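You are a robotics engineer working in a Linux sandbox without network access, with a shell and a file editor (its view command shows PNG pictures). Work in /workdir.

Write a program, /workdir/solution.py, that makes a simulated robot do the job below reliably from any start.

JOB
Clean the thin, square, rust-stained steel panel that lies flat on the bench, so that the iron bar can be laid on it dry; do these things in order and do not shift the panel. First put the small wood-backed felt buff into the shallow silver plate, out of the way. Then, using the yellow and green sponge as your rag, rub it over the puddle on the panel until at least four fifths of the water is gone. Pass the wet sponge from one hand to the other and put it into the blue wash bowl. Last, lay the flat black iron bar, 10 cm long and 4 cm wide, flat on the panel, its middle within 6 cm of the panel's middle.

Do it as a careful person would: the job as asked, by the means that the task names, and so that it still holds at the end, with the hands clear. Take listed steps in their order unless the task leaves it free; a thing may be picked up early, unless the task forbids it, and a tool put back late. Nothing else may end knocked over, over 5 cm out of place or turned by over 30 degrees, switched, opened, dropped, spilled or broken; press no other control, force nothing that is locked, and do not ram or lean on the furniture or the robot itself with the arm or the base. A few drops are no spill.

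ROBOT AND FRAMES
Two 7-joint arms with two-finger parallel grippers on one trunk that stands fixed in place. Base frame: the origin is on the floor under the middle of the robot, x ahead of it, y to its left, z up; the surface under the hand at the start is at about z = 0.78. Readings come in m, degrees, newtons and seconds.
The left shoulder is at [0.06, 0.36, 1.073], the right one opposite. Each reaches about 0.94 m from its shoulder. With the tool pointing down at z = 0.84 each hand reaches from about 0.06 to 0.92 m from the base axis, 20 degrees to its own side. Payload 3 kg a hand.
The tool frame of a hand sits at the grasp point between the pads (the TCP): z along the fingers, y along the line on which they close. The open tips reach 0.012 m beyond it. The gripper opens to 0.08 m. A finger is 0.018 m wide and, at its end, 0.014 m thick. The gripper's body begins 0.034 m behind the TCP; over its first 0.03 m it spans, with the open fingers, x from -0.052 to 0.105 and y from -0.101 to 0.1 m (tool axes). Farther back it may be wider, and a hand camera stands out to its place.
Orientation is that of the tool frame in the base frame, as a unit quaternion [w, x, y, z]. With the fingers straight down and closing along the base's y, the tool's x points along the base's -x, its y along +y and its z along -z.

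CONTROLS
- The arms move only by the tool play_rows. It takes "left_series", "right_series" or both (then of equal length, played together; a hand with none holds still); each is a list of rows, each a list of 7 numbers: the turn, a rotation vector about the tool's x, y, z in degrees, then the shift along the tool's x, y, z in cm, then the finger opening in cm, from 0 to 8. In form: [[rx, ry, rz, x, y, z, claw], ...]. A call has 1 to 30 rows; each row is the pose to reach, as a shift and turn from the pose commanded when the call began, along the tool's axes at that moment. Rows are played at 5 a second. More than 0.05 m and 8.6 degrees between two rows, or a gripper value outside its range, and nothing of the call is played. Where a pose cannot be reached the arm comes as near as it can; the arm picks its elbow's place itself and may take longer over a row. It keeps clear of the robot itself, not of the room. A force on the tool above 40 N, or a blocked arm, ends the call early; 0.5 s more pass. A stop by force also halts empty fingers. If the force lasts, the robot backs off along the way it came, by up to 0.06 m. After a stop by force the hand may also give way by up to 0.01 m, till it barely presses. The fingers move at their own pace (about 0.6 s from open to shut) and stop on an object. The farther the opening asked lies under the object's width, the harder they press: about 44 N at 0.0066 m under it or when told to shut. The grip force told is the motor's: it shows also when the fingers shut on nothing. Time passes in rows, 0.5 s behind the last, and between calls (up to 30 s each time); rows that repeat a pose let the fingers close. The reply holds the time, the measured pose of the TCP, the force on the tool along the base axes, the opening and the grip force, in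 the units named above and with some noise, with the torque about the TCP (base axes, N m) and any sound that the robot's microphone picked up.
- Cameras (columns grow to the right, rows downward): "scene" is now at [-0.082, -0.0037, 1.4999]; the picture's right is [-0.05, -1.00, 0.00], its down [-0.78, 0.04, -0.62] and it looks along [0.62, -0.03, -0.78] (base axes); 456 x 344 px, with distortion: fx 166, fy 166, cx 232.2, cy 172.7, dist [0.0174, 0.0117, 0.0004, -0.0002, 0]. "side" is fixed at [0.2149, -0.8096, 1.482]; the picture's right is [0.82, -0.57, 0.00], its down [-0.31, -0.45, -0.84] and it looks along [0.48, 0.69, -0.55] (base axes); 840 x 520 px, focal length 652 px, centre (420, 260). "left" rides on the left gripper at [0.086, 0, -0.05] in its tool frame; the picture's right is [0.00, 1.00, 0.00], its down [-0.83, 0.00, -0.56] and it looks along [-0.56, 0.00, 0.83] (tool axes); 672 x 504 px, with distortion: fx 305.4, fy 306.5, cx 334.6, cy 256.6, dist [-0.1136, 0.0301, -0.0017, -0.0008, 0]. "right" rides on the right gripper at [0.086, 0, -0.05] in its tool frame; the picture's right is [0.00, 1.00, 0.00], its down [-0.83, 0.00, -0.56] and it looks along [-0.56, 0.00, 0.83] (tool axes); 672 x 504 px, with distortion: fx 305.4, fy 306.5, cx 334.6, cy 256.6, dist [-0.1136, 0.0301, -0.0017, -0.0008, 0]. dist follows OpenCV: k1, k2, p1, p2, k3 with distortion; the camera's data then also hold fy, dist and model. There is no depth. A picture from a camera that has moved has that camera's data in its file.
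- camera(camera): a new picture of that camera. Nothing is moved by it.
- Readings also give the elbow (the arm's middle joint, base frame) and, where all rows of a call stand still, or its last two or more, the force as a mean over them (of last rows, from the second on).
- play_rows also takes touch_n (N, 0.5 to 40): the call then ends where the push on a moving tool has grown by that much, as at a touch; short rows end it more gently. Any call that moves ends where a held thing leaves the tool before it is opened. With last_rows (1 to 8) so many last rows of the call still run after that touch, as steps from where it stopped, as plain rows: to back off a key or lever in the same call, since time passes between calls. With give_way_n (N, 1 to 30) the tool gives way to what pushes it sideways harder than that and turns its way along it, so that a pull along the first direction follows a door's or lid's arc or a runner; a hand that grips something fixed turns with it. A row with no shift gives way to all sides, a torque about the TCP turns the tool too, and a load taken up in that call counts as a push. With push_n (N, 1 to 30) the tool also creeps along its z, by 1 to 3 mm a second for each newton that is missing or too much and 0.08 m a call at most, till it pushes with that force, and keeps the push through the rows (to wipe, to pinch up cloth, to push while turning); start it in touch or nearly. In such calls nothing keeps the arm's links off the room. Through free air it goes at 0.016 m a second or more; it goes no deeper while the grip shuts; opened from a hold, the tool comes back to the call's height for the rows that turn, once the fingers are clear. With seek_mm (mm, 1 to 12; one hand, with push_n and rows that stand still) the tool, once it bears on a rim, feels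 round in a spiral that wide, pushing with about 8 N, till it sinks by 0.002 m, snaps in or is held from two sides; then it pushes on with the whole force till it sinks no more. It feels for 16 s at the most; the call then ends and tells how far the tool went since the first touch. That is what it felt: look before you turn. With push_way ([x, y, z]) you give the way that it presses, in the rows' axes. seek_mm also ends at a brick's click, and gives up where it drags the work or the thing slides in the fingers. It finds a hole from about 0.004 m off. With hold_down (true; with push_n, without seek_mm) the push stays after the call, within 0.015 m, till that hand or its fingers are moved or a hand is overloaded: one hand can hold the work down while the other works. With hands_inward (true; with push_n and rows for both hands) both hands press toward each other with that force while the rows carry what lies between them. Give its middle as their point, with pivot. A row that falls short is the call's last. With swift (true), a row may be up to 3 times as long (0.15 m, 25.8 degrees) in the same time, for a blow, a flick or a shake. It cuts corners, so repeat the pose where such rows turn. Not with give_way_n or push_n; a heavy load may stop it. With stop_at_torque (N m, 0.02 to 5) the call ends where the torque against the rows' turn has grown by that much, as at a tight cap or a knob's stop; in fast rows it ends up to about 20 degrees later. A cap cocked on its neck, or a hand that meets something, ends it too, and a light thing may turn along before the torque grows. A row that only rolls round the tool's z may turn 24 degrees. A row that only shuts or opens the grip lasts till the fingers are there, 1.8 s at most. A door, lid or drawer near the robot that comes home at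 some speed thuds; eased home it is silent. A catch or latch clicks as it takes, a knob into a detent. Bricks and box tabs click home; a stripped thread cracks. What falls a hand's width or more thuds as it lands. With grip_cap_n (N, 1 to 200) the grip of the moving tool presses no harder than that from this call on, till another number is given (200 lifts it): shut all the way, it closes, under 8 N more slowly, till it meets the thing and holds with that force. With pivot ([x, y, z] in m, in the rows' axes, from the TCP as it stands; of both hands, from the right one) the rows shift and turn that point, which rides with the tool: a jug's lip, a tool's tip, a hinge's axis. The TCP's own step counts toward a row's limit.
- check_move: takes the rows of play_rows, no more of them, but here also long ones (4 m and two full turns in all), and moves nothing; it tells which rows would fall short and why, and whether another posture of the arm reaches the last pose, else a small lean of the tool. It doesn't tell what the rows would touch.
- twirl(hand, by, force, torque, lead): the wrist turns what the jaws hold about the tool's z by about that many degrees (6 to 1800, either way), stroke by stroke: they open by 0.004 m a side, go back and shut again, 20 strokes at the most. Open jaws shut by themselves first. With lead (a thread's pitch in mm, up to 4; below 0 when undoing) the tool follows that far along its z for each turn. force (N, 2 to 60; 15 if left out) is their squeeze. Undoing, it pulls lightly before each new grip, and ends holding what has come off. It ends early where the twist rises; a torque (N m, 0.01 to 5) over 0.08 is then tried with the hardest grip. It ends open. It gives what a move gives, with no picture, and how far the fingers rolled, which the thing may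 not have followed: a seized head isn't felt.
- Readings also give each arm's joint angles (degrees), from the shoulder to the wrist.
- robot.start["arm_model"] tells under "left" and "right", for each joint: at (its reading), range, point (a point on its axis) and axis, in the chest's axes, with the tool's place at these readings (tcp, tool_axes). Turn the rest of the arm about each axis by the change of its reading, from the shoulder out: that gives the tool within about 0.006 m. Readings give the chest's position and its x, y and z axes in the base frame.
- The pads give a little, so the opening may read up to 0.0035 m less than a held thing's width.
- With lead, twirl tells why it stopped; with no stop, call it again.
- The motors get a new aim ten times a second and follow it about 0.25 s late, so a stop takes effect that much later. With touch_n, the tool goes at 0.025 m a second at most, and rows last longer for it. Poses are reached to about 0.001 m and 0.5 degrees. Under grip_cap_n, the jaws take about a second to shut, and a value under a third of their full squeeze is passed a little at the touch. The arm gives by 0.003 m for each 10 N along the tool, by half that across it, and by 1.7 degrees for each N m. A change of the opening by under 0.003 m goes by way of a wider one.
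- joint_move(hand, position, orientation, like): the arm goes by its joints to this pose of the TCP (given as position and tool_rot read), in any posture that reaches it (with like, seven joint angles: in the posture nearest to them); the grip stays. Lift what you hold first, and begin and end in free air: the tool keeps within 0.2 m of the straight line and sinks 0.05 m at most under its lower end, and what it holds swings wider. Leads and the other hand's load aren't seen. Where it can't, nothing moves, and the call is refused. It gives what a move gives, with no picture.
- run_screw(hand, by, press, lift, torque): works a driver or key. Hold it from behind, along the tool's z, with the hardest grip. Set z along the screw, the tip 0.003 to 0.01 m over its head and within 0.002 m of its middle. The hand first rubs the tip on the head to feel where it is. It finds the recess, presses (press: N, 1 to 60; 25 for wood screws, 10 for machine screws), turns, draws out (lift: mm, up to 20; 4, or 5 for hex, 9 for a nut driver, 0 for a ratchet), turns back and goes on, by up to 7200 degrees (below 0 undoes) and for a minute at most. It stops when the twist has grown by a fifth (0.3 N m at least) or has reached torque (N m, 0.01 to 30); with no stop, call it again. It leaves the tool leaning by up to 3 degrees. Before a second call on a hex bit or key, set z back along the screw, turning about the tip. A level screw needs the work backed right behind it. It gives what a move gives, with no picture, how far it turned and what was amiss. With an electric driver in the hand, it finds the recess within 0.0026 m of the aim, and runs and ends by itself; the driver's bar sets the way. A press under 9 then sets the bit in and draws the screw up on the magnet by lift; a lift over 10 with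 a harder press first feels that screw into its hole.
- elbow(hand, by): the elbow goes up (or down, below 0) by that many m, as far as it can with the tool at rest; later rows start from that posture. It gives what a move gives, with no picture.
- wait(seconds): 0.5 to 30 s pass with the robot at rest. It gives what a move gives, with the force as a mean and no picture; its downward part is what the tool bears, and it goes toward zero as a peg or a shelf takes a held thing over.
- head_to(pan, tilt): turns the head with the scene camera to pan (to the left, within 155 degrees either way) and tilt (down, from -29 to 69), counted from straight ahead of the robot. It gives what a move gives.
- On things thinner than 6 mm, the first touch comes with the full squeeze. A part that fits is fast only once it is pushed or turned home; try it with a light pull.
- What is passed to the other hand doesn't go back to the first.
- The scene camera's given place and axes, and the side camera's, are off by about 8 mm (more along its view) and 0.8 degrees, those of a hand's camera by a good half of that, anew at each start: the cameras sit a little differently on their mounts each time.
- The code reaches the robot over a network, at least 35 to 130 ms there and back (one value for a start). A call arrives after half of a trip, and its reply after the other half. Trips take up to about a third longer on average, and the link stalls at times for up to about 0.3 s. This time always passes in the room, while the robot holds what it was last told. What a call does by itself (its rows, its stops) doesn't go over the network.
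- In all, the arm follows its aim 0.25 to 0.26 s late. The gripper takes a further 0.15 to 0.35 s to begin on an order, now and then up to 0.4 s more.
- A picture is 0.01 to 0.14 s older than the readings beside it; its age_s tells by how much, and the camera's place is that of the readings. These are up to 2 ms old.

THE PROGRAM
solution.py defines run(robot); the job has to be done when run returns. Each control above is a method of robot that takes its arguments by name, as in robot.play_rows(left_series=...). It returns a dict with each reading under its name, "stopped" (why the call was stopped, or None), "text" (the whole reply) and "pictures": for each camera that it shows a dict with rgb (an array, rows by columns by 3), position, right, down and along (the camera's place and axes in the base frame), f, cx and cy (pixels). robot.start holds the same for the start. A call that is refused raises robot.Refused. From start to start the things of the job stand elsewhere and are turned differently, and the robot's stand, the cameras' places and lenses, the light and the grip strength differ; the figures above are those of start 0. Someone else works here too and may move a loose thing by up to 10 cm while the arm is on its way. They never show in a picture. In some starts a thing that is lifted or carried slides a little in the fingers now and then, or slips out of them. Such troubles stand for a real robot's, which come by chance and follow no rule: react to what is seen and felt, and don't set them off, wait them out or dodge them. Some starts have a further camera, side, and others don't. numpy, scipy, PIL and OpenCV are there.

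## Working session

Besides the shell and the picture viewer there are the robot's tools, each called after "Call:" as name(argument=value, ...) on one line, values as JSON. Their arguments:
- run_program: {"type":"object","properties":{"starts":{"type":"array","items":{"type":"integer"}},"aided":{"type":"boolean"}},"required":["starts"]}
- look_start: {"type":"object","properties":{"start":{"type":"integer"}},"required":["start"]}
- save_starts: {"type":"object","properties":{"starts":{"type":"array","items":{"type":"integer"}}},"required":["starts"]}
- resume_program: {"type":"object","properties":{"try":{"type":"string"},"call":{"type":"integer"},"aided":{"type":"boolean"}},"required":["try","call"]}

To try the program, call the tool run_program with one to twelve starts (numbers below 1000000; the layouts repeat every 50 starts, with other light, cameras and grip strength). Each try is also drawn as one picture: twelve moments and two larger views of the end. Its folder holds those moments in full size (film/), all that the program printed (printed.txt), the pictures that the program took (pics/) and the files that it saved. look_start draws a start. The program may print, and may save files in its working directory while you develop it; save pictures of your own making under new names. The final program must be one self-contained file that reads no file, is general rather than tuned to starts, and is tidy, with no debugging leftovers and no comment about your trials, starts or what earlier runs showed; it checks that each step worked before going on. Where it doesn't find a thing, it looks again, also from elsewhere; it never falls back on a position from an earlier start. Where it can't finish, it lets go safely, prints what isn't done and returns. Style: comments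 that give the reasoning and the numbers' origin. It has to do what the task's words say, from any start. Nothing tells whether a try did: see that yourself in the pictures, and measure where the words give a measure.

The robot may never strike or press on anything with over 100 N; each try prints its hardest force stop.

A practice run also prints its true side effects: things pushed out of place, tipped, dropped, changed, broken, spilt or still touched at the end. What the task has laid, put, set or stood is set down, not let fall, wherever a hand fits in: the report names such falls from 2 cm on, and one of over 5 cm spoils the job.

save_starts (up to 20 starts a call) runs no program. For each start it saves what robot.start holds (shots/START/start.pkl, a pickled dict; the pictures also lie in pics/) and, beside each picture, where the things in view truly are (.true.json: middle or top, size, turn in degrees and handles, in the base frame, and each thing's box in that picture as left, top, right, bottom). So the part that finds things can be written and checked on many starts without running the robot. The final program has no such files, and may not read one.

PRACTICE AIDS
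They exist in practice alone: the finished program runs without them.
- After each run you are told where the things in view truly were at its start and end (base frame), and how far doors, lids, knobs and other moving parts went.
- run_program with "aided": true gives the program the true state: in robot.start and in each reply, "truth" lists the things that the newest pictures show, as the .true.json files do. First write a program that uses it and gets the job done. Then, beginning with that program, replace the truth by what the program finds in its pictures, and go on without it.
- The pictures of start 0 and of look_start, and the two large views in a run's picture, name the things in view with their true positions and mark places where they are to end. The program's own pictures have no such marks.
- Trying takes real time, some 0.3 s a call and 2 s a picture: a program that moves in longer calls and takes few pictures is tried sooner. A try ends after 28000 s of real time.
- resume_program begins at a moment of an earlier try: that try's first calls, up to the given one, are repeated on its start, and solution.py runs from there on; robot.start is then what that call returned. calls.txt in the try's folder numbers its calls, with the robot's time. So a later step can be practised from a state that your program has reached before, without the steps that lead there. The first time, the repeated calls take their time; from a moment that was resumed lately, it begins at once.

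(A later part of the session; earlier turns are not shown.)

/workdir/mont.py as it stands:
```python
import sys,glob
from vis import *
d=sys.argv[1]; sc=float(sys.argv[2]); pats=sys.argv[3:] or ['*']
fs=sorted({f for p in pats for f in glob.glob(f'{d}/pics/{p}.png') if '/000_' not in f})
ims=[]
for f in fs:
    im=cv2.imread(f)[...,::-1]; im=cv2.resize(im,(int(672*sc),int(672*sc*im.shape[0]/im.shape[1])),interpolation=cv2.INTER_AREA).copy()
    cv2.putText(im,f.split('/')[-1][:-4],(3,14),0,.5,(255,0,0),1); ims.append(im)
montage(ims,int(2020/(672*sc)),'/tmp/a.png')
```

```bash
cd /workdir; cut -c1-170 runs/004_start0/log.txt | grep -v ' none$' | grep -E 'see#|inhand|touch|push|>>>|check' | sed 's/ j\[[^]]*\]//' | cut -c1-130; python3 mont.py runs/004_start0 .5
```

```text
   see#0 left panel [ 0.619 -0.004  0.781] yaw -1 sc 0.93 sh0 d 0.65 ERR [-1. -4.]
   see#1 right panel [0.62  0.001 0.781] yaw 0 sc 0.91 sh0 d 0.65 ERR [0. 1.]
   see#0 left buff [ 0.704 -0.078  0.797] yaw 91 sc 0.99 sh0 d 0.72 ERR [ 4. -8.]
   see#1 right buff [ 0.703 -0.067  0.797] yaw 87 sc 0.97 sh0 d 0.65 ERR [3. 3.]
   see#0 left plate [0.733 0.401 0.788] yaw 0 sc 0.99 sh0 d 0.65 ERR [-4. -4.]
   see#1 right plate [0.734 0.396 0.788] yaw 0 sc 0.88 sh0 d 0.94 ERR [-3. -9.]
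   see#0 left sponge [0.543 0.412 0.796] yaw 124 sc 0.98 sh0 d 0.53 ERR [ 2. -1.]
   see#1 right bowl [ 0.702 -0.396  0.825] yaw 0 sc 0.95 sh0 d 0.60 ERR [2. 4.]
   see#0 left bar [ 0.362 -0.046  0.787] yaw 93 sc 1.00 sh0 d 0.58 ERR [-1. -2.]
   see#1 right bar [ 0.364 -0.045  0.787] yaw 94 sc 1.00 sh0 d 0.53 ERR [ 1. -1.]
   check every row is in reach
   see#2 left buff [ 0.702 -0.072  0.797] yaw 91 sc 1.00 sh0 d 0.21 ERR [ 2. -2.]
   see#3 left buff [ 0.703 -0.073  0.797] yaw 91 sc 1.00 sh0 d 0.14 ERR [ 3. -3.]
21.2 left n10 [('touch_n', 3)] [0.7046, -0.0728, 0.8036] F[-0.2, -0.2, -0.3] w0.08 g0.1  
   check every row is in reach
   see#4 left plate [0.738 0.406 0.788] yaw 0 sc 0.87 sh0 d 0.18 ERR [1. 1.]
35.3 left n16 [('touch_n', 3)] [0.7377, 0.4061, 0.8073] F[0.8, 0.7, 0.3] w0.0331 g44.2 stopped in row 12 (left hand): the force on
   see#5 left plate [0.737 0.407 0.788] yaw 0 sc 1.00 sh0 d 0.21 ERR [-0.  2.]
   see#6 left buff [0.738 0.408 0.797] yaw 1 sc 1.00 sh0 d 0.20 ERR [4. 2.]
>>> done: put the buff into the plate
   see#7 left panel [ 0.618 -0.003  0.781] yaw -1 sc 0.99 sh0 d 0.65 ERR [-2. -3.]
   see#8 right panel [0.62  0.001 0.781] yaw 0 sc 0.98 sh0 d 0.65 ERR [-0.  1.]
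   see#7 left buff [0.738 0.406 0.797] yaw 0 sc 0.91 sh0 d 0.64 ERR [ 4. -0.]
   see#8 right buff [0.74  0.414 0.797] yaw 180 sc 0.93 sh0 d 0.96 ERR [6. 8.]
   see#7 left plate [0.733 0.401 0.788] yaw 0 sc 0.99 sh0 d 0.65 ERR [-4. -4.]
   see#8 right plate [0.736 0.402 0.788] yaw 0 sc 0.73 sh0 d 0.95 ERR [-1. -3.]
   see#7 left sponge [0.542 0.412 0.796] yaw 124 sc 0.99 sh0 d 0.53 ERR [ 1. -1.]
   see#8 right bowl [ 0.703 -0.398  0.825] yaw 0 sc 0.96 sh0 d 0.60 ERR [3. 2.]
   see#7 left bar [ 0.362 -0.046  0.787] yaw 94 sc 1.00 sh0 d 0.58 ERR [-1. -2.]
   see#8 right bar [ 0.364 -0.045  0.787] yaw 94 sc 1.00 sh0 d 0.53 ERR [ 1. -1.]
   check every row is in reach
   see#9 left sponge [0.544 0.414 0.796] yaw 124 sc 1.00 sh0 d 0.20 ERR [3. 1.]
   see#10 left sponge [0.544 0.413 0.796] yaw 124 sc 1.00 sh0 d 0.13 ERR [ 3. -0.]
58.6 left n10 [('touch_n', 3)] [0.5492, 0.4051, 0.8024] F[-0.2, 0.2, 0.3] w0.0801 g0.0  
   check every row is in reach
   see#11 right panel [0.618 0.002 0.781] yaw 0 sc 0.97 sh0 d 0.36 ERR [-2.  2.]
>>> water on the panel: 22.1 of 22.1 cm2
   check every row is in reach
79.1 left n14 [('touch_n', 2)] [0.626, 0.0217, 0.8042] F[0.0, -0.3, 1.0] w0.0423 g6.6 stopped in row 11 (left hand): the force on 
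85.3 left n28 [('push_n', 3)] [0.6032, 0.0132, 0.8025] F[-0.1, -1.2, 3.2] w0.0423 g6.3  
89.3 left n17 [('push_n', 3)] [0.6386, 0.0484, 0.8023] F[-1.0, -2.2, 2.3] w0.0423 g6.2  
   check every row is in reach
   see#12 right panel [0.617 0.002 0.781] yaw 0 sc 0.97 sh0 d 0.36 ERR [-3.  2.]
>>> water on the panel: 0.0 of 22.1 cm2
>>> done: wipe up the puddle
   inhand nominal [8. 0. 6.] 0 fit [8. 0. 6.] 0 true [11.  0.  8.]
122.9 right n8 [('touch_n', 4)] [0.46, 0.0296, 0.973] F[0.0, 0.4, 0.1] w0.08 g0.1  
>>> done: pass the sponge to the other hand
   check every row is in reach
   see#15 right bowl [ 0.697 -0.397  0.825] yaw 0 sc 0.84 sh0 d 0.25 ERR [-3.  3.]
146.6 right n21 [('touch_n', 3)] [0.6725, -0.3981, 0.8421] F[-0.4, 0.2, -0.7] w0.042 g6.1  
   see#16 right bowl [ 0.698 -0.397  0.825] yaw 0 sc 1.00 sh0 d 0.25 ERR [-2.  3.]
   see#17 right sponge [ 0.703 -0.397  0.796] yaw 0 sc 0.86 sh0 d 0.28 ERR [9. 1.]
   see#17 right bowl [ 0.698 -0.397  0.825] yaw 0 sc 1.00 sh0 d 0.25 ERR [-2.  3.]
>>> done: put the sponge into the bowl
   see#18 left panel [ 0.618 -0.004  0.781] yaw -1 sc 0.99 sh0 d 0.65 ERR [-2. -4.]
   see#19 right panel [0.62  0.002 0.781] yaw 0 sc 0.99 sh0 d 0.65 ERR [-0.  2.]
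   see#18 left buff [0.738 0.406 0.797] yaw 179 sc 0.92 sh0 d 0.64 ERR [ 4. -0.]
   see#19 right buff [0.74  0.413 0.797] yaw 179 sc 0.97 sh0 d 0.96 ERR [6. 7.]
   see#18 left plate [0.733 0.401 0.788] yaw 0 sc 0.99 sh0 d 0.64 ERR [-4. -4.]
   see#19 right plate [0.736 0.403 0.788] yaw 0 sc 0.72 sh0 d 0.95 ERR [-1. -2.]
   see#19 right bowl [ 0.703 -0.396  0.825] yaw 0 sc 0.96 sh0 d 0.60 ERR [3. 4.]
   see#18 left bar [ 0.363 -0.047  0.787] yaw 94 sc 1.00 sh0 d 0.58 ERR [-0. -3.]
   see#19 right bar [ 0.366 -0.045  0.787] yaw 92 sc 1.00 sh0 d 0.53 ERR [ 3. -1.]
   check every row is in reach
   see#20 right bar [ 0.362 -0.048  0.787] yaw 93 sc 0.92 sh0 d 0.21 ERR [-1. -4.]
   see#21 right bar [ 0.362 -0.048  0.787] yaw 94 sc 0.76 sh0 d 0.13 ERR [-1. -4.]
169.5 right n8 [('touch_n', 3)] [0.3618, -0.0484, 0.7943] F[0.4, -0.8, 0.8] w0.0801 g0.1  
   check every row is in reach
181.5 right n17 [('touch_n', 8)] [0.6198, 0.0015, 0.7958] F[0.5, -1.0, -3.4] w0.0416 g43.5 stopped in row 14 (right hand): the for
>>> done: lay the bar on the panel
```

View /tmp/a.png

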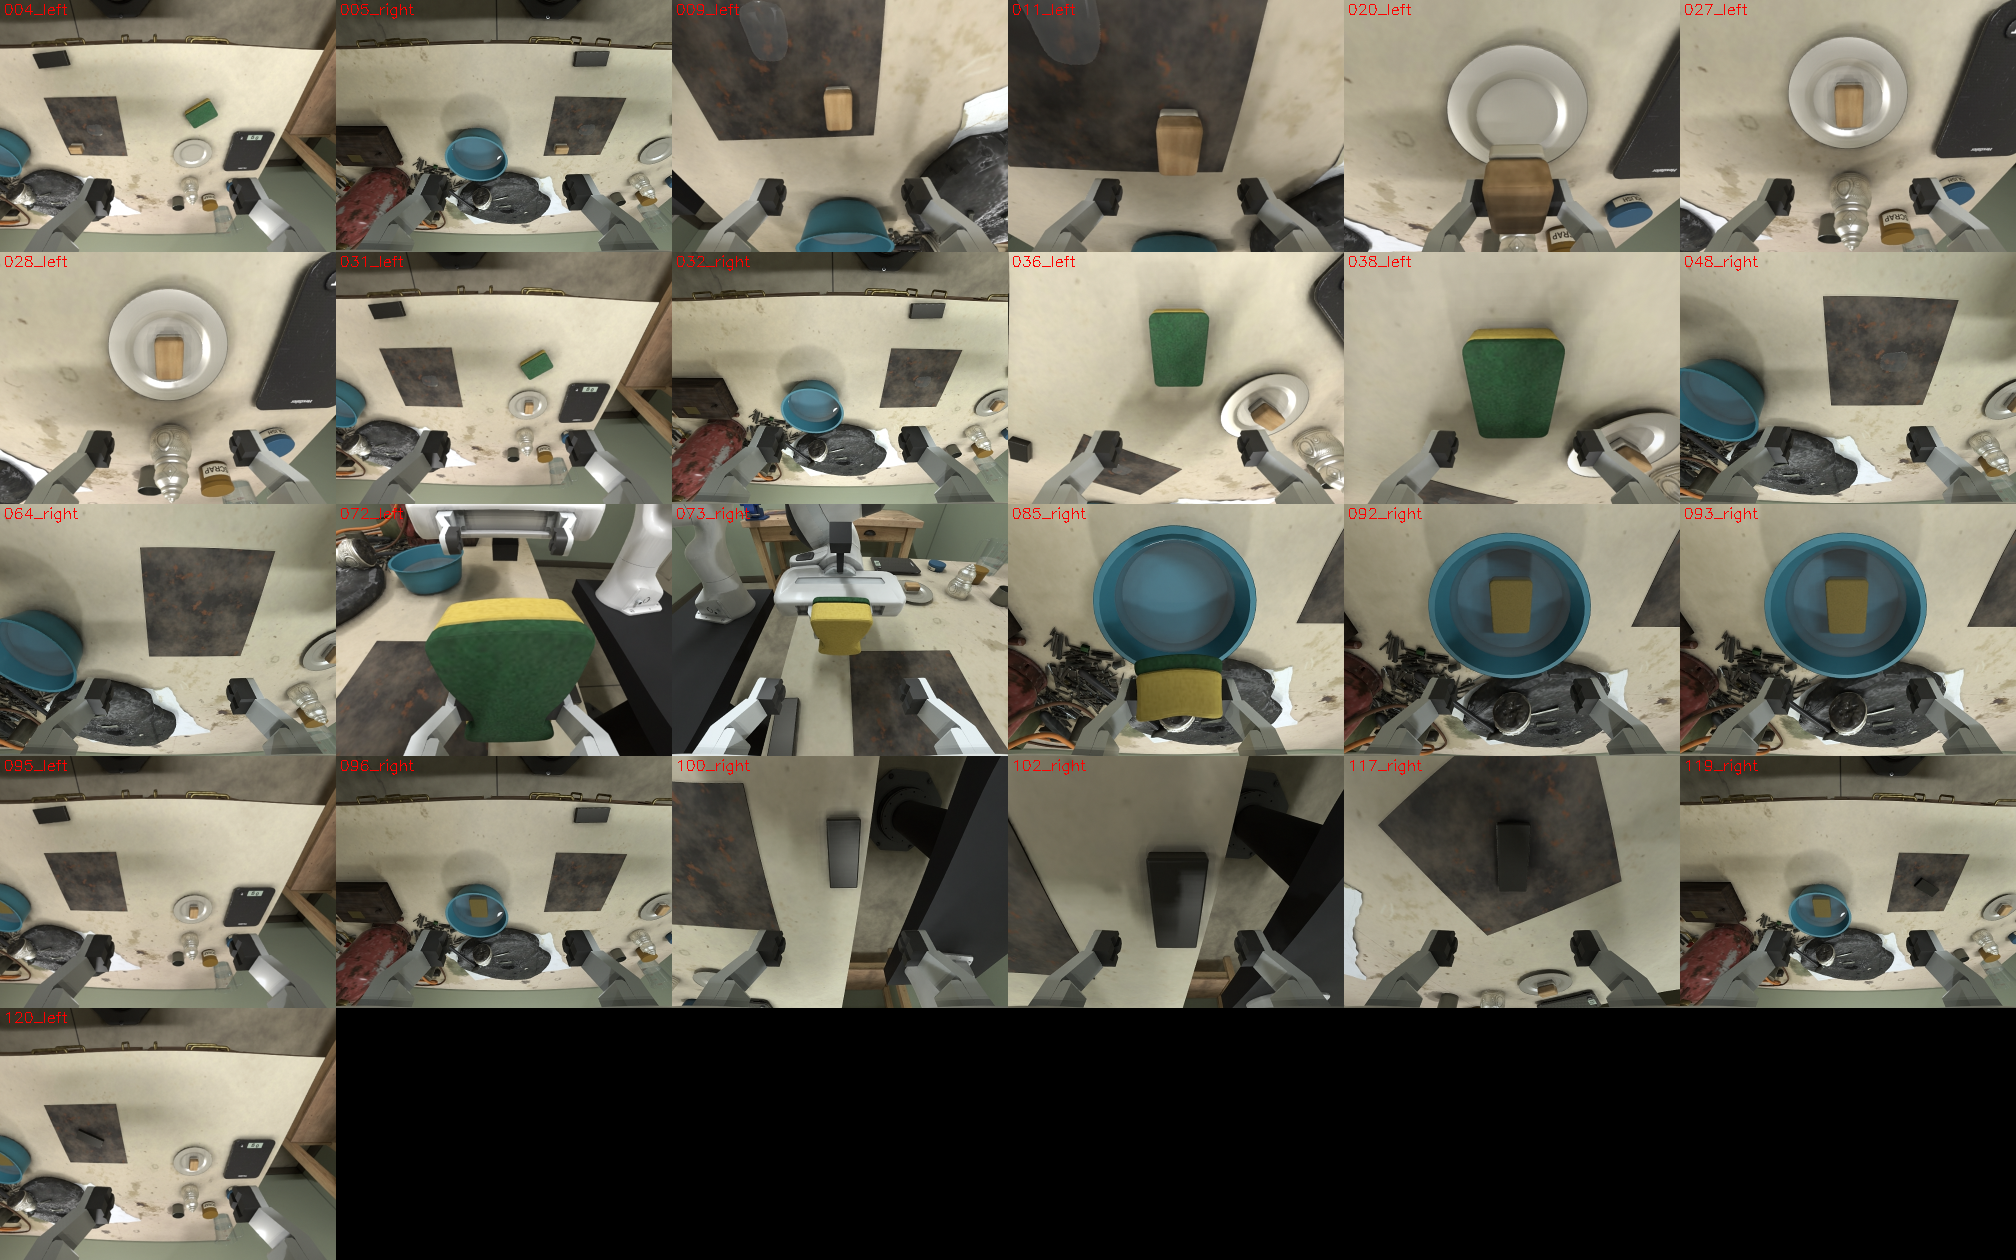

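Call:
run_program(starts=[1,2,3,4,5,7,9,11,13,15,16,17], aided=true)

```text
start 1: the program ran to its end; ended at 191 s after 96 calls; force stops 0; side effects: none; picture: runs/005_start1/film.png
truly, at the start (base frame, m): felt buff middle [0.7, -0.07, 0.798], turned -90.0 degrees; silver offering plate middle [0.612, 0.275, 0.788], turned -97.0 degrees; sponge middle [0.452, 0.301, 0.796]; wash bowl middle [0.645, -0.412, 0.825], turned 15.0 degrees; flat iron bar middle [0.444, -0.458, 0.787], turned -15.0 degrees; steel heat plate middle [0.62, 0.0, 0.781], turned -90.0 degrees
truly, at the end (base frame, m): felt buff middle [0.615, 0.278, 0.802], turned -44.0 degrees; silver offering plate middle [0.612, 0.275, 0.788], turned -97.0 degrees; sponge middle [0.639, -0.412, 0.811]; wash bowl middle [0.645, -0.412, 0.825], turned 15.0 degrees; flat iron bar middle [0.616, 0.005, 0.788], turned 105.0 degrees; steel heat plate middle [0.62, 0.0, 0.781], turned -90.0 degrees
truly, parts that move: middle left upper drawer slides from 0 (shut) to 340 (open) mm: 0 at the start, 0 to 0 on the way, 0 at the end; middle left lower drawer slides from 0 (shut) to 340 (open) mm: 0 at the start, 0 to 0 on the way, 0 at the end; far left upper drawer slides from 0 (shut) to 340 (open) mm: 0 at the start, 0 to 0 on the way, 0 at the end; far left lower drawer slides from 0 (shut) to 340 (open) mm: 0 at the start, 0 to 0 on the way, 0 at the end; scale tare button slides from 0 (shut) to 2 (open) mm: -0 at the start, -0 to -0 on the way, -0 at the end; middle right upper drawer slides from 0 (shut) to 340 (open) mm: 0 at the start, 0 to 0 on the way, 0 at the end; middle right lower drawer slides from 0 (shut) to 340 (open) mm: 0 at the start, 0 to 0 on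 the way, 0 at the end
36.4 done: put the buff into the plate
66.6 water on the panel: 25.8 of 25.8 cm2
97.9 water on the panel: 0.0 of 25.8 cm2
97.9 done: wipe up the puddle
127.5 done: pass the sponge to the other hand
144.1 done: put the sponge into the bowl
190.8 done: lay the bar on the panel

start 2: the program ran to its end; ended at 201 s after 103 calls; force stops 0; side effects: none; picture: runs/005_start2/film.png
truly, at the start (base frame, m): felt buff middle [0.7, -0.12, 0.798], turned -90.0 degrees; silver offering plate middle [0.692, 0.347, 0.788], turned 88.0 degrees; sponge middle [0.514, 0.341, 0.796]; wash bowl middle [0.638, -0.45, 0.825], turned 10.0 degrees; flat iron bar middle [0.398, -0.284, 0.787], turned -115.0 degrees; steel heat plate middle [0.62, -0.05, 0.781], turned -90.0 degrees
truly, at the end (base frame, m): felt buff middle [0.685, 0.348, 0.802], turned -30.0 degrees; silver offering plate middle [0.692, 0.347, 0.788], turned 88.0 degrees; sponge middle [0.625, -0.45, 0.812]; wash bowl middle [0.638, -0.45, 0.825], turned 10.0 degrees; flat iron bar middle [0.618, -0.049, 0.788], turned -75.0 degrees; steel heat plate middle [0.62, -0.05, 0.781], turned -90.0 degrees
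truly, parts that move: middle left upper drawer slides from 0 (shut) to 340 (open) mm: 0 at the start, 0 to 0 on the way, 0 at the end; middle left lower drawer slides from 0 (shut) to 340 (open) mm: 0 at the start, 0 to 0 on the way, 0 at the end; scale tare button slides from 0 (shut) to 2 (open) mm: -0 at the start, -0 to -0 on the way, -0 at the end; far left upper drawer slides from 0 (shut) to 340 (open) mm: 0 at the start, 0 to 0 on the way, 0 at the end; far left lower drawer slides from 0 (shut) to 340 (open) mm: 0 at the start, 0 to 0 on the way, 0 at the end
49.5 done: put the buff into the plate
81.3 water on the panel: 24.4 of 24.4 cm2
112.5 water on the panel: 0.0 of 24.4 cm2
112.5 done: wipe up the puddle
144.1 done: pass the sponge to the other hand
160.9 done: put the sponge into the bowl
200.7 done: lay the bar on the panel

start 3: the program ran to its end; ended at 182 s after 95 calls; force stops 0; side effects: none; picture: runs/005_start3/film.png
truly, at the start (base frame, m): felt buff middle [0.7, -0.12, 0.798], turned -90.0 degrees; silver offering plate middle [0.739, 0.245, 0.788], turned 62.0 degrees; sponge middle [0.496, 0.364, 0.796]; wash bowl middle [0.65, -0.496, 0.825], turned -22.0 degrees; flat iron bar middle [0.361, -0.094, 0.787], turned -31.0 degrees; steel heat plate middle [0.62, -0.05, 0.781], turned -90.0 degrees; finished hollow crown middle [0.93, 0.36, 0.841], turned -90.0 degrees; scale tare button middle [0.644, 0.535, 0.799], slid to -0.0 (shut 0.0, open 0.002)
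truly, at the end (base frame, m): felt buff middle [0.736, 0.247, 0.802], turned 0.0 degrees; silver offering plate middle [0.739, 0.245, 0.788], turned 62.0 degrees; sponge middle [0.648, -0.489, 0.811]; wash bowl middle [0.65, -0.496, 0.825], turned -22.0 degrees; flat iron bar middle [0.617, -0.042, 0.788], turned -30.0 degrees; steel heat plate middle [0.62, -0.05, 0.781], turned -90.0 degrees
truly, parts that move: scale tare button slides from 0 (shut) to 2 (open) mm: -0 at the start, -0 to -0 on the way, -0 at the end; middle left upper drawer slides from 0 (shut) to 340 (open) mm: 0 at the start, 0 to 0 on the way, 0 at the end; middle left lower drawer slides from 0 (shut) to 340 (open) mm: 0 at the start, 0 to 0 on the way, 0 at the end; far left upper drawer slides from 0 (shut) to 340 (open) mm: 0 at the start, 0 to 0 on the way, 0 at the end; far left lower drawer slides from 0 (shut) to 340 (open) mm: 0 at the start, 0 to 0 on the way, 0 at the end
37.8 done: put the buff into the plate
67.0 water on the panel: 25.9 of 25.9 cm2
96.9 water on the panel: 0.0 of 25.9 cm2
96.9 done: wipe up the puddle
127.1 done: pass the sponge to the other hand
143.9 done: put the sponge into the bowl
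181.4 done: lay the bar on the panel

start 4: the program ran to its end; ended at 200 s after 103 calls; force stops 0; side effects: none; picture: runs/005_start4/film.png
truly, at the start (base frame, m): felt buff middle [0.7, -0.12, 0.798], turned -90.0 degrees; silver offering plate middle [0.828, 0.222, 0.788], turned 2.0 degrees; sponge middle [0.54, 0.232, 0.796]; wash bowl middle [0.624, -0.386, 0.825], turned -21.0 degrees; flat iron bar middle [0.404, -0.257, 0.787], turned -42.0 degrees; steel heat plate middle [0.62, -0.05, 0.781], turned -90.0 degrees
truly, at the end (base frame, m): felt buff middle [0.825, 0.227, 0.802], turned 0.0 degrees; silver offering plate middle [0.828, 0.222, 0.788], turned 2.0 degrees; sponge middle [0.621, -0.386, 0.811]; wash bowl middle [0.624, -0.386, 0.825], turned -21.0 degrees; flat iron bar middle [0.628, -0.045, 0.788], turned -45.0 degrees; steel heat plate middle [0.62, -0.05, 0.781], turned -90.0 degrees
truly, parts that move: middle left upper drawer slides from 0 (shut) to 340 (open) mm: 0 at the start, 0 to 0 on the way, 0 at the end; middle left lower drawer slides from 0 (shut) to 340 (open) mm: 0 at the start, 0 to 0 on the way, 0 at the end; scale tare button slides from 0 (shut) to 2 (open) mm: -0 at the start, -0 to -0 on the way, -0 at the end; far left upper drawer slides from 0 (shut) to 340 (open) mm: 0 at the start, 0 to 0 on the way, 0 at the end; far left lower drawer slides from 0 (shut) to 340 (open) mm: 0 at the start, 0 to 0 on the way, 0 at the end
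47.7 done: put the buff into the plate
78.2 water on the panel: 23.6 of 23.6 cm2
109.1 water on the panel: 0.0 of 23.6 cm2
109.1 done: wipe up the puddle
140.9 done: pass the sponge to the other hand
157.4 done: put the sponge into the bowl
199.6 done: lay the bar on the panel

start 5: the program ran to its end; ended at 187 s after 96 calls; force stops 0; side effects: none; picture: runs/005_start5/film.png
truly, at the start (base frame, m): felt buff middle [0.65, -0.07, 0.798], turned -90.0 degrees; silver offering plate middle [0.53, 0.428, 0.788], turned 121.0 degrees; sponge middle [0.383, 0.227, 0.796]; wash bowl middle [0.551, -0.451, 0.825], turned 24.0 degrees; flat iron bar middle [0.344, -0.334, 0.787], turned 20.0 degrees; steel heat plate middle [0.57, 0.0, 0.781], turned -90.0 degrees; finished hollow crown middle [0.88, 0.41, 0.841], turned -90.0 degrees
truly, at the end (base frame, m): felt buff middle [0.53, 0.429, 0.802], turned -30.0 degrees; silver offering plate middle [0.53, 0.428, 0.788], turned 121.0 degrees; sponge middle [0.552, -0.451, 0.812]; wash bowl middle [0.551, -0.451, 0.825], turned 24.0 degrees; flat iron bar middle [0.572, -0.001, 0.788], turned 120.0 degrees; steel heat plate middle [0.57, 0.0, 0.781], turned -90.0 degrees
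truly, parts that move: middle left upper drawer slides from 0 (shut) to 340 (open) mm: 0 at the start, 0 to 0 on the way, 0 at the end; middle left lower drawer slides from 0 (shut) to 340 (open) mm: 0 at the start, 0 to 0 on the way, 0 at the end; scale tare button slides from 0 (shut) to 2 (open) mm: -0 at the start, -0 to -0 on the way, -0 at the end; far left upper drawer slides from 0 (shut) to 340 (open) mm: 0 at the start, 0 to 0 on the way, 0 at the end; far left lower drawer slides from 0 (shut) to 340 (open) mm: 0 at the start, 0 to 0 on the way, 0 at the end; middle right upper drawer slides from 0 (shut) to 340 (open) mm: 0 at the start, 0 to 0 on the way, 0 at the end
38.2 done: put the buff into the plate
68.1 water on the panel: 27.8 of 27.8 cm2
97.8 water on the panel: 0.0 of 27.8 cm2
97.8 done: wipe up the puddle
130.1 done: pass the sponge to the other hand
146.3 done: put the sponge into the bowl
186.4 done: lay the bar on the panel

start 7: the program ran to its end; ended at 184 s after 97 calls; force stops 0; side effects: none; picture: runs/005_start7/film.png
truly, at the start (base frame, m): felt buff middle [0.7, -0.02, 0.798], turned -90.0 degrees; silver offering plate middle [0.651, 0.323, 0.788], turned -85.0 degrees; sponge middle [0.426, 0.387, 0.796]; wash bowl middle [0.611, -0.332, 0.825], turned -171.0 degrees; flat iron bar middle [0.545, -0.136, 0.787], turned -14.0 degrees; steel heat plate middle [0.62, 0.05, 0.781], turned -90.0 degrees
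truly, at the end (base frame, m): felt buff middle [0.649, 0.325, 0.802], turned -30.0 degrees; silver offering plate middle [0.651, 0.323, 0.788], turned -85.0 degrees; sponge middle [0.603, -0.327, 0.812]; wash bowl middle [0.611, -0.332, 0.825], turned -171.0 degrees; flat iron bar middle [0.61, 0.068, 0.788], turned -15.0 degrees; steel heat plate middle [0.62, 0.05, 0.781], turned -90.0 degrees
truly, parts that move: middle left upper drawer slides from 0 (shut) to 340 (open) mm: 0 at the start, 0 to 0 on the way, 0 at the end; middle left lower drawer slides from 0 (shut) to 340 (open) mm: 0 at the start, 0 to 0 on the way, 0 at the end; scale tare button slides from 0 (shut) to 2 (open) mm: -0 at the start, -0 to -0 on the way, -0 at the end; far left upper drawer slides from 0 (shut) to 340 (open) mm: 0 at the start, 0 to 0 on the way, 0 at the end; far left lower drawer slides from 0 (shut) to 340 (open) mm: 0 at the start, 0 to 0 on the way, 0 at the end
36.2 done: put the buff into the plate
65.6 water on the panel: 21.4 of 21.4 cm2
96.6 water on the panel: 0.0 of 21.4 cm2
96.6 done: wipe up the puddle
126.4 done: pass the sponge to the other hand
143.0 done: put the sponge into the bowl
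184.1 done: lay the bar on the panel

start 9: the program ran to its end; ended at 184 s after 97 calls; force stops 0; side effects: none; picture: runs/005_start9/film.png
truly, at the start (base frame, m): felt buff middle [0.75, -0.12, 0.798], turned -90.0 degrees; silver offering plate middle [0.823, 0.198, 0.788], turned 16.0 degrees; sponge middle [0.551, 0.388, 0.796]; wash bowl middle [0.707, -0.465, 0.825], turned -28.0 degrees; flat iron bar middle [0.56, -0.243, 0.787], turned 44.0 degrees; steel heat plate middle [0.67, -0.05, 0.781], turned -90.0 degrees
truly, at the end (base frame, m): felt buff middle [0.82, 0.202, 0.802], turned -90.0 degrees; silver offering plate middle [0.823, 0.198, 0.788], turned 16.0 degrees; sponge middle [0.7, -0.464, 0.811]; wash bowl middle [0.707, -0.465, 0.825], turned -28.0 degrees; flat iron bar middle [0.667, -0.05, 0.788], turned 104.0 degrees; steel heat plate middle [0.67, -0.05, 0.781], turned -90.0 degrees
truly, parts that move: middle left upper drawer slides from 0 (shut) to 340 (open) mm: 0 at the start, 0 to 0 on the way, 0 at the end; middle left lower drawer slides from 0 (shut) to 340 (open) mm: 0 at the start, 0 to 0 on the way, 0 at the end; scale tare button slides from 0 (shut) to 2 (open) mm: -0 at the start, -0 to -0 on the way, -0 at the end; far left upper drawer slides from 0 (shut) to 340 (open) mm: 0 at the start, 0 to 0 on the way, 0 at the end; far left lower drawer slides from 0 (shut) to 340 (open) mm: 0 at the start, 0 to 0 on the way, 0 at the end
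36.4 done: put the buff into the plate
66.6 water on the panel: 22.1 of 22.1 cm2
97.4 water on the panel: 0.0 of 22.1 cm2
97.4 done: wipe up the puddle
129.4 done: pass the sponge to the other hand
147.7 done: put the sponge into the bowl
184.2 done: lay the bar on the panel

start 11: the program ran to its end; ended at 186 s after 95 calls; force stops 0; side effects: none; picture: runs/005_start11/film.png
truly, at the start (base frame, m): felt buff middle [0.7, -0.07, 0.798], turned -90.0 degrees; silver offering plate middle [0.546, 0.43, 0.788], turned 10.0 degrees; sponge middle [0.6, 0.24, 0.796]; wash bowl middle [0.633, -0.352, 0.825], turned -47.0 degrees; flat iron bar middle [0.404, 0.004, 0.787], turned -109.0 degrees; steel heat plate middle [0.62, 0.0, 0.781], turned -90.0 degrees
truly, at the end (base frame, m): felt buff middle [0.531, 0.435, 0.802], turned -30.0 degrees; silver offering plate middle [0.546, 0.43, 0.788], turned 10.0 degrees; sponge middle [0.628, -0.353, 0.811]; wash bowl middle [0.633, -0.352, 0.825], turned -47.0 degrees; flat iron bar middle [0.623, -0.001, 0.788], turned -75.0 degrees; steel heat plate middle [0.62, 0.0, 0.781], turned -90.0 degrees
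truly, parts that move: middle left upper drawer slides from 0 (shut) to 340 (open) mm: 0 at the start, 0 to 0 on the way, 0 at the end; middle left lower drawer slides from 0 (shut) to 340 (open) mm: 0 at the start, 0 to 0 on the way, 0 at the end; far left upper drawer slides from 0 (shut) to 340 (open) mm: 0 at the start, 0 to 0 on the way, 0 at the end; far left lower drawer slides from 0 (shut) to 340 (open) mm: 0 at the start, 0 to 0 on the way, 0 at the end; scale tare button slides from 0 (shut) to 2 (open) mm: -0 at the start, -0 to -0 on the way, -0 at the end
37.8 done: put the buff into the plate
69.2 water on the panel: 25.9 of 25.9 cm2
99.6 water on the panel: 0.0 of 25.9 cm2
99.6 done: wipe up the puddle
131.9 done: pass the sponge to the other hand
148.7 done: put the sponge into the bowl
186.2 done: lay the bar on the panel

start 13: the program ran to its end; ended at 186 s after 97 calls; force stops 0; side effects: none; picture: runs/005_start13/film.png
truly, at the start (base frame, m): felt buff middle [0.7, -0.12, 0.798], turned -90.0 degrees; silver offering plate middle [0.667, 0.202, 0.788], turned -1.0 degrees; sponge middle [0.434, 0.218, 0.796]; wash bowl middle [0.696, -0.312, 0.825], turned 172.0 degrees; flat iron bar middle [0.484, -0.294, 0.787], turned -164.0 degrees; steel heat plate middle [0.62, -0.05, 0.781], turned -90.0 degrees
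truly, at the end (base frame, m): felt buff middle [0.662, 0.204, 0.802], turned -45.0 degrees; silver offering plate middle [0.667, 0.202, 0.788], turned -1.0 degrees; sponge middle [0.703, -0.315, 0.812]; wash bowl middle [0.696, -0.312, 0.825], turned 172.0 degrees; flat iron bar middle [0.622, -0.06, 0.788], turned 150.0 degrees; steel heat plate middle [0.62, -0.05, 0.781], turned -90.0 degrees
truly, parts that move: middle left upper drawer slides from 0 (shut) to 340 (open) mm: 0 at the start, 0 to 0 on the way, 0 at the end; middle left lower drawer slides from 0 (shut) to 340 (open) mm: 0 at the start, 0 to 0 on the way, 0 at the end; far left upper drawer slides from 0 (shut) to 340 (open) mm: 0 at the start, 0 to 0 on the way, 0 at the end; far left lower drawer slides from 0 (shut) to 340 (open) mm: 0 at the start, 0 to 0 on the way, 0 at the end; scale tare button slides from 0 (shut) to 2 (open) mm: -0 at the start, -0 to -0 on the way, -0 at the end
36.6 done: put the buff into the plate
65.0 water on the panel: 22.2 of 22.2 cm2
95.1 water on the panel: 0.0 of 22.2 cm2
95.1 done: wipe up the puddle
125.5 done: pass the sponge to the other hand
142.4 done: put the sponge into the bowl
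186.2 done: lay the bar on the panel

start 15: the program ran to its end; ended at 193 s after 95 calls; force stops 0; side effects: none; picture: runs/005_start15/film.png
truly, at the start (base frame, m): felt buff middle [0.537, -0.019, 0.798], turned 177.0 degrees; silver offering plate middle [0.752, 0.475, 0.788], turned -179.0 degrees; sponge middle [0.415, 0.432, 0.796]; wash bowl middle [0.689, -0.28, 0.825], turned -10.0 degrees; flat iron bar middle [0.402, -0.282, 0.787], turned -2.0 degrees; steel heat plate middle [0.611, 0.057, 0.781], turned 177.0 degrees; silver crown middle [0.951, -0.345, 0.875], turned -87.0 degrees; tracing punch middle [0.966, -0.265, 0.851], turned -67.0 degrees
truly, at the end (base frame, m): felt buff middle [0.749, 0.471, 0.802], turned -180.0 degrees; silver offering plate middle [0.752, 0.475, 0.788], turned -179.0 degrees; sponge middle [0.691, -0.277, 0.812]; wash bowl middle [0.689, -0.28, 0.825], turned -10.0 degrees; flat iron bar middle [0.601, 0.055, 0.788], turned -15.0 degrees; steel heat plate middle [0.611, 0.057, 0.781], turned 177.0 degrees
truly, parts that move: middle left upper drawer slides from 0 (shut) to 340 (open) mm: 0 at the start, 0 to 0 on the way, 0 at the end; middle left lower drawer slides from 0 (shut) to 340 (open) mm: 0 at the start, 0 to 0 on the way, 0 at the end; scale tare button slides from 0 (shut) to 2 (open) mm: -0 at the start, -0 to -0 on the way, -0 at the end; far left upper drawer slides from 0 (shut) to 340 (open) mm: 0 at the start, 0 to 0 on the way, 0 at the end; far left lower drawer slides from 0 (shut) to 340 (open) mm: 0 at the start, 0 to 0 on the way, 0 at the end; middle right upper drawer slides from 0 (shut) to 340 (open) mm: 0 at the start, 0 to 0 on the way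, 0 at the end
38.8 done: put the buff into the plate
72.4 water on the panel: 21.1 of 21.1 cm2
103.4 water on the panel: 0.0 of 21.1 cm2
103.4 done: wipe up the puddle
134.8 done: pass the sponge to the other hand
151.8 done: put the sponge into the bowl
192.8 done: lay the bar on the panel

start 16: the program ran to its end; ended at 208 s after 111 calls; force stops 0; side effects: none; picture: runs/005_start16/film.png
truly, at the start (base frame, m): felt buff middle [0.7, -0.12, 0.798], turned -90.0 degrees; silver offering plate middle [0.718, 0.238, 0.788], turned 157.0 degrees; sponge middle [0.538, 0.172, 0.796]; wash bowl middle [0.688, -0.508, 0.825], turned -93.0 degrees; flat iron bar middle [0.65, -0.252, 0.787], turned 151.0 degrees; steel heat plate middle [0.62, -0.05, 0.781], turned -90.0 degrees
truly, at the end (base frame, m): felt buff middle [0.712, 0.242, 0.802], turned -15.0 degrees; silver offering plate middle [0.718, 0.238, 0.788], turned 157.0 degrees; sponge middle [0.681, -0.504, 0.811]; wash bowl middle [0.688, -0.508, 0.825], turned -93.0 degrees; flat iron bar middle [0.622, -0.045, 0.788], turned 150.0 degrees; steel heat plate middle [0.62, -0.05, 0.781], turned -90.0 degrees
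truly, parts that move: middle left upper drawer slides from 0 (shut) to 340 (open) mm: 0 at the start, 0 to 0 on the way, 0 at the end; middle left lower drawer slides from 0 (shut) to 340 (open) mm: 0 at the start, 0 to 0 on the way, 0 at the end; scale tare button slides from 0 (shut) to 2 (open) mm: -0 at the start, -0 to -0 on the way, -0 at the end; far left upper drawer slides from 0 (shut) to 340 (open) mm: 0 at the start, 0 to 0 on the way, 0 at the end; far left lower drawer slides from 0 (shut) to 340 (open) mm: 0 at the start, 0 to 0 on the way, 0 at the end
53.1 done: put the buff into the plate
88.4 water on the panel: 22.6 of 22.6 cm2
118.5 water on the panel: 0.0 of 22.6 cm2
118.5 done: wipe up the puddle
149.3 done: pass the sponge to the other hand
166.3 done: put the sponge into the bowl
208.1 done: lay the bar on the panel

start 17: the program ran to its end; ended at 185 s after 96 calls; force stops 0; side effects: none; picture: runs/005_start17/film.png
truly, at the start (base frame, m): felt buff middle [0.532, 0.035, 0.798], turned 88.0 degrees; silver offering plate middle [0.761, 0.214, 0.788], turned 78.0 degrees; sponge middle [0.498, 0.215, 0.796]; wash bowl middle [0.651, -0.348, 0.825], turned -82.0 degrees; flat iron bar middle [0.444, -0.396, 0.787], turned 147.0 degrees; steel heat plate middle [0.609, -0.038, 0.781], turned 88.0 degrees
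truly, at the end (base frame, m): felt buff middle [0.759, 0.21, 0.802], turned 180.0 degrees; silver offering plate middle [0.761, 0.214, 0.788], turned 78.0 degrees; sponge middle [0.648, -0.346, 0.812]; wash bowl middle [0.651, -0.348, 0.825], turned -82.0 degrees; flat iron bar middle [0.609, -0.03, 0.788], turned 150.0 degrees; steel heat plate middle [0.609, -0.038, 0.781], turned 88.0 degrees
truly, parts that move: middle left upper drawer slides from 0 (shut) to 340 (open) mm: 0 at the start, 0 to 0 on the way, 0 at the end; middle left lower drawer slides from 0 (shut) to 340 (open) mm: 0 at the start, 0 to 0 on the way, 0 at the end; far left upper drawer slides from 0 (shut) to 340 (open) mm: 0 at the start, 0 to 0 on the way, 0 at the end; scale tare button slides from 0 (shut) to 2 (open) mm: -0 at the start, -0 to -0 on the way, -0 at the end; far left lower drawer slides from 0 (shut) to 340 (open) mm: 0 at the start, 0 to 0 on the way, 0 at the end; middle right upper drawer slides from 0 (shut) to 340 (open) mm: 0 at the start, 0 to 0 on the way, 0 at the end
36.4 done: put the buff into the plate
66.1 water on the panel: 23.8 of 23.8 cm2
95.7 water on the panel: 0.0 of 23.8 cm2
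95.7 done: wipe up the puddle
126.8 done: pass the sponge to the other hand
143.8 done: put the sponge into the bowl
184.6 done: lay the bar on the panel
```

```bash
cd /workdir && ls && wc -l src/*.py && cat mk.sh && cat src/a_head.py src/b_things.py
```

```text
clean.py
col.py
e1.py
e2.py
ev.py
lib0.py
lib1.py
mk.sh
mont.py
per.py
pics
pud.py
runs
shots
solution.py
src
start0
tt.py
vis.py
   21 src/a_head.py
  165 src/b_things.py
  180 src/c_view.py
  240 src/d_arms.py
  505 src/e_job.py
   43 src/z_debug.py
 1154 total
cd /workdir
cat src/a_head.py src/b_things.py src/c_view.py src/d_arms.py src/e_job.py > clean.py
cp clean.py per.py
if [ "$1" = final ]; then cp clean.py solution.py; else cat clean.py src/z_debug.py > solution.py; fi
python3 -c "import solution"
"""Clean the steel panel and lay the iron bar on it.

Steps, in the task's order: buff into the silver plate, puddle wiped up with the
sponge, sponge passed from the left hand to the right and put into the wash bowl,
bar laid on the panel.  Things are found in the hand cameras' pictures by fitting
their outlines.  Every step is a loop of look, act and look again, so a thing that
was moved or has slipped is found anew and fetched again.

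Lengths are in metres and angles in degrees, in the base frame unless noted.
"""
import itertools
from dataclasses import dataclass, replace

import cv2
import numpy as np
from scipy import ndimage
from scipy.spatial.transform import Rotation

BENCH_Z = 0.78                                  # from the task
WORK_AREA = ((0.26, 0.98), (-0.72, 0.68))       # x and y: the bench within the arms' reach
UP = np.array([0.0, 0.0, 1.0])


# ---------------------------------------------------------------- geometry

def turn(axis, degrees):
    return Rotation.from_euler(axis, degrees, degrees=True).as_matrix()


def box(xs, ys, zs):
    return np.array(list(itertools.product(xs, ys, zs)), float)


def rounded_rectangle(length, width, radius):
    """Points round the outline, anticlockwise, with the length along x."""
    arcs = []
    for quarter, sign in enumerate(((1, 1), (-1, 1), (-1, -1), (1, -1))):
        angles = np.radians(90 * quarter + np.linspace(4, 86, 7))
        middle = np.multiply(sign, (length / 2 - radius, width / 2 - radius))
        arcs.append(middle + radius * np.c_[np.cos(angles), np.sin(angles)])
    return np.vstack(arcs)


def along_outline(polygon, count):
    """Evenly spaced points on an anticlockwise polygon, and its outward normals there."""
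    edges = np.roll(polygon, -1, axis=0) - polygon
    lengths = np.linalg.norm(edges, axis=1) + 1e-9
    ends = np.cumsum(lengths)
    at = (np.arange(count) + 0.5) / count * ends[-1]
    i = np.searchsorted(ends, at)
    tangents = edges[i] / lengths[i, None]
    points = polygon[i] + tangents * (at - ends[i] + lengths[i])[:, None]
    return points, tangents[:, ::-1] * (1, -1)


def climb(score, start, steps, halvings=4):
    """Pattern search for the nearest maximum of score."""
    best, steps = np.array(start, float), np.array(steps, float)
    value = score(best)
    for _ in range(halvings):
        for _ in range(12):
            before = value
            for move in np.vstack([np.diag(steps), -np.diag(steps)]):
                trial = score(best + move)
                if trial > value:
                    best, value = best + move, trial
            if value == before:
                break
        steps = steps / 2
    return best


# ---------------------------------------------------------------- the things

@dataclass(frozen=True)
class Shape:
    """A rounded block as it lies.  Only the part above `plain` shows the thing's colour."""
    length: float
    width: float
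    height: float
    radius: float
    plain: float = 0.0
    taper: float = 1.0          # size of the foot relative to the top

    @property
    def is_round(self):
        return 2 * self.radius >= self.length

    def vertices(self):
        """Vertices of the coloured part, about the block's middle."""
        top = rounded_rectangle(self.length, self.width, self.radius)
        heights = np.ones(len(top))
        return np.vstack([np.c_[top, heights * self.height / 2],
                          np.c_[top * self.taper, heights * (self.plain - self.height / 2)]])


@dataclass(frozen=True)
class Kind:
    name: str
    shapes: tuple       # the usual way of lying first, then those after a tumble
    cue: object         # View -> (map that rises by 1 across the outline, where the colour fits)
    gap: float          # how far inside and outside the outline the map is compared


# The cues work on log colour ratios against the bench (View.light, .red, .blue), which
# cancels exposure and colour cast.  Each is scaled to about half the thing's usual contrast.

def steel_cue(view):
    """The panel is darker than the bench by about 1, and nearly grey."""
    return -view.light / 0.45, (view.light < -0.3) & (abs(view.blue - view.red) < 0.3)


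def iron_cue(view):
    """The bar is darker than the bench by 0.5 (where it gleams) to 1.7, and grey."""
    grey = (abs(view.red) < 0.15) & (abs(view.blue) < 0.2)
    # The cap keeps dark patches on other dark things from counting.
    return np.minimum(-view.light, 0.85) / 0.35, (view.light < -0.25) & grey


def wood_cue(view):
    """The buff's back is warmer by 0.35; it is far less yellow than the sponge."""
    warm = view.red - view.blue
    return warm / 0.2, (warm > 0.15) & (view.red > 0.04) & (view.blue > -0.42)


def silver_cue(view):
    """The plate is about as bright as the cream bench, but cooler by 0.08."""
    cool = view.blue - view.red
    return cool / 0.04, (view.light > -0.6) & (cool > 0.0) & (cool < 0.3)


def sponge_cue(view):
    """The scourer lacks 0.5 of red, and the foam lacks more than that of blue."""
    green = np.where(view.blue < 0.0, -view.red, 0.0)
    colour = np.maximum(green, -view.blue - 0.15)
    return colour / 0.2, colour > 0.2


def bowl_cue(view):
    """The bowl is cooler by 0.6; the test on blue keeps the green scourer out."""
    cool = view.blue - view.red
    return cool / 0.25, (cool > 0.25) & (view.blue > 0.08)


# Sizes: the bar's from the task, the others as measured on the things.
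PANEL = Kind("panel", (Shape(0.265, 0.265, 0.0015, 0.002),), steel_cue, 0.012)
BAR = Kind("bar", (Shape(0.1, 0.042, 0.014, 0.002),), iron_cue, 0.006)
BUFF = Kind("buff", (Shape(0.052, 0.034, 0.034, 0.005, plain=0.013),
                     Shape(0.052, 0.022, 0.034, 0.003),
                     Shape(0.034, 0.022, 0.052, 0.003)), wood_cue, 0.006)
PLATE = Kind("plate", (Shape(0.16, 0.16, 0.016, 0.08, taper=0.6),), silver_cue, 0.009)
SPONGE = Kind("sponge", (Shape(0.096, 0.064, 0.032, 0.009),
                         Shape(0.096, 0.032, 0.064, 0.005)), sponge_cue, 0.007)
BOWL = Kind("bowl", (Shape(0.226, 0.226, 0.09, 0.113, taper=0.8),), bowl_cue, 0.012)
KINDS = (PANEL, BUFF, PLATE, SPONGE, BOWL, BAR)


@dataclass(frozen=True)
class Spot:
    """Where a thing was seen.  yaw is the direction of its length."""
    kind: Kind
    shape: Shape
    middle: np.ndarray
    yaw: float
    score: float = 0.0

    @property
    def top(self):
        return self.middle[2] + self.shape.height / 2

    def apart(self, other):
        return float(np.linalg.norm(self.middle[:2] - other.middle[:2]))

    def outside(self, points):
        """Level distance of points from the footprint, below zero within it."""
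        shape = self.shape
        local = abs((points[..., :2] - self.middle[:2]) @ turn("z", self.yaw)[:2, :2])
        beyond = local - (shape.length / 2 - shape.radius, shape.width / 2 - shape.radius)
        return (np.linalg.norm(np.maximum(beyond, 0), axis=-1)
                + np.minimum(beyond.max(axis=-1), 0) - shape.radius)

    def clearance(self, points):
        """Distance of the nearest of the points from the thing, below zero within it."""
        beside, above = self.outside(points), points[..., 2] - self.top
        return float((np.hypot(np.maximum(beside, 0), np.maximum(above, 0))
                      + np.minimum(np.maximum(beside, above), 0)).min())
```

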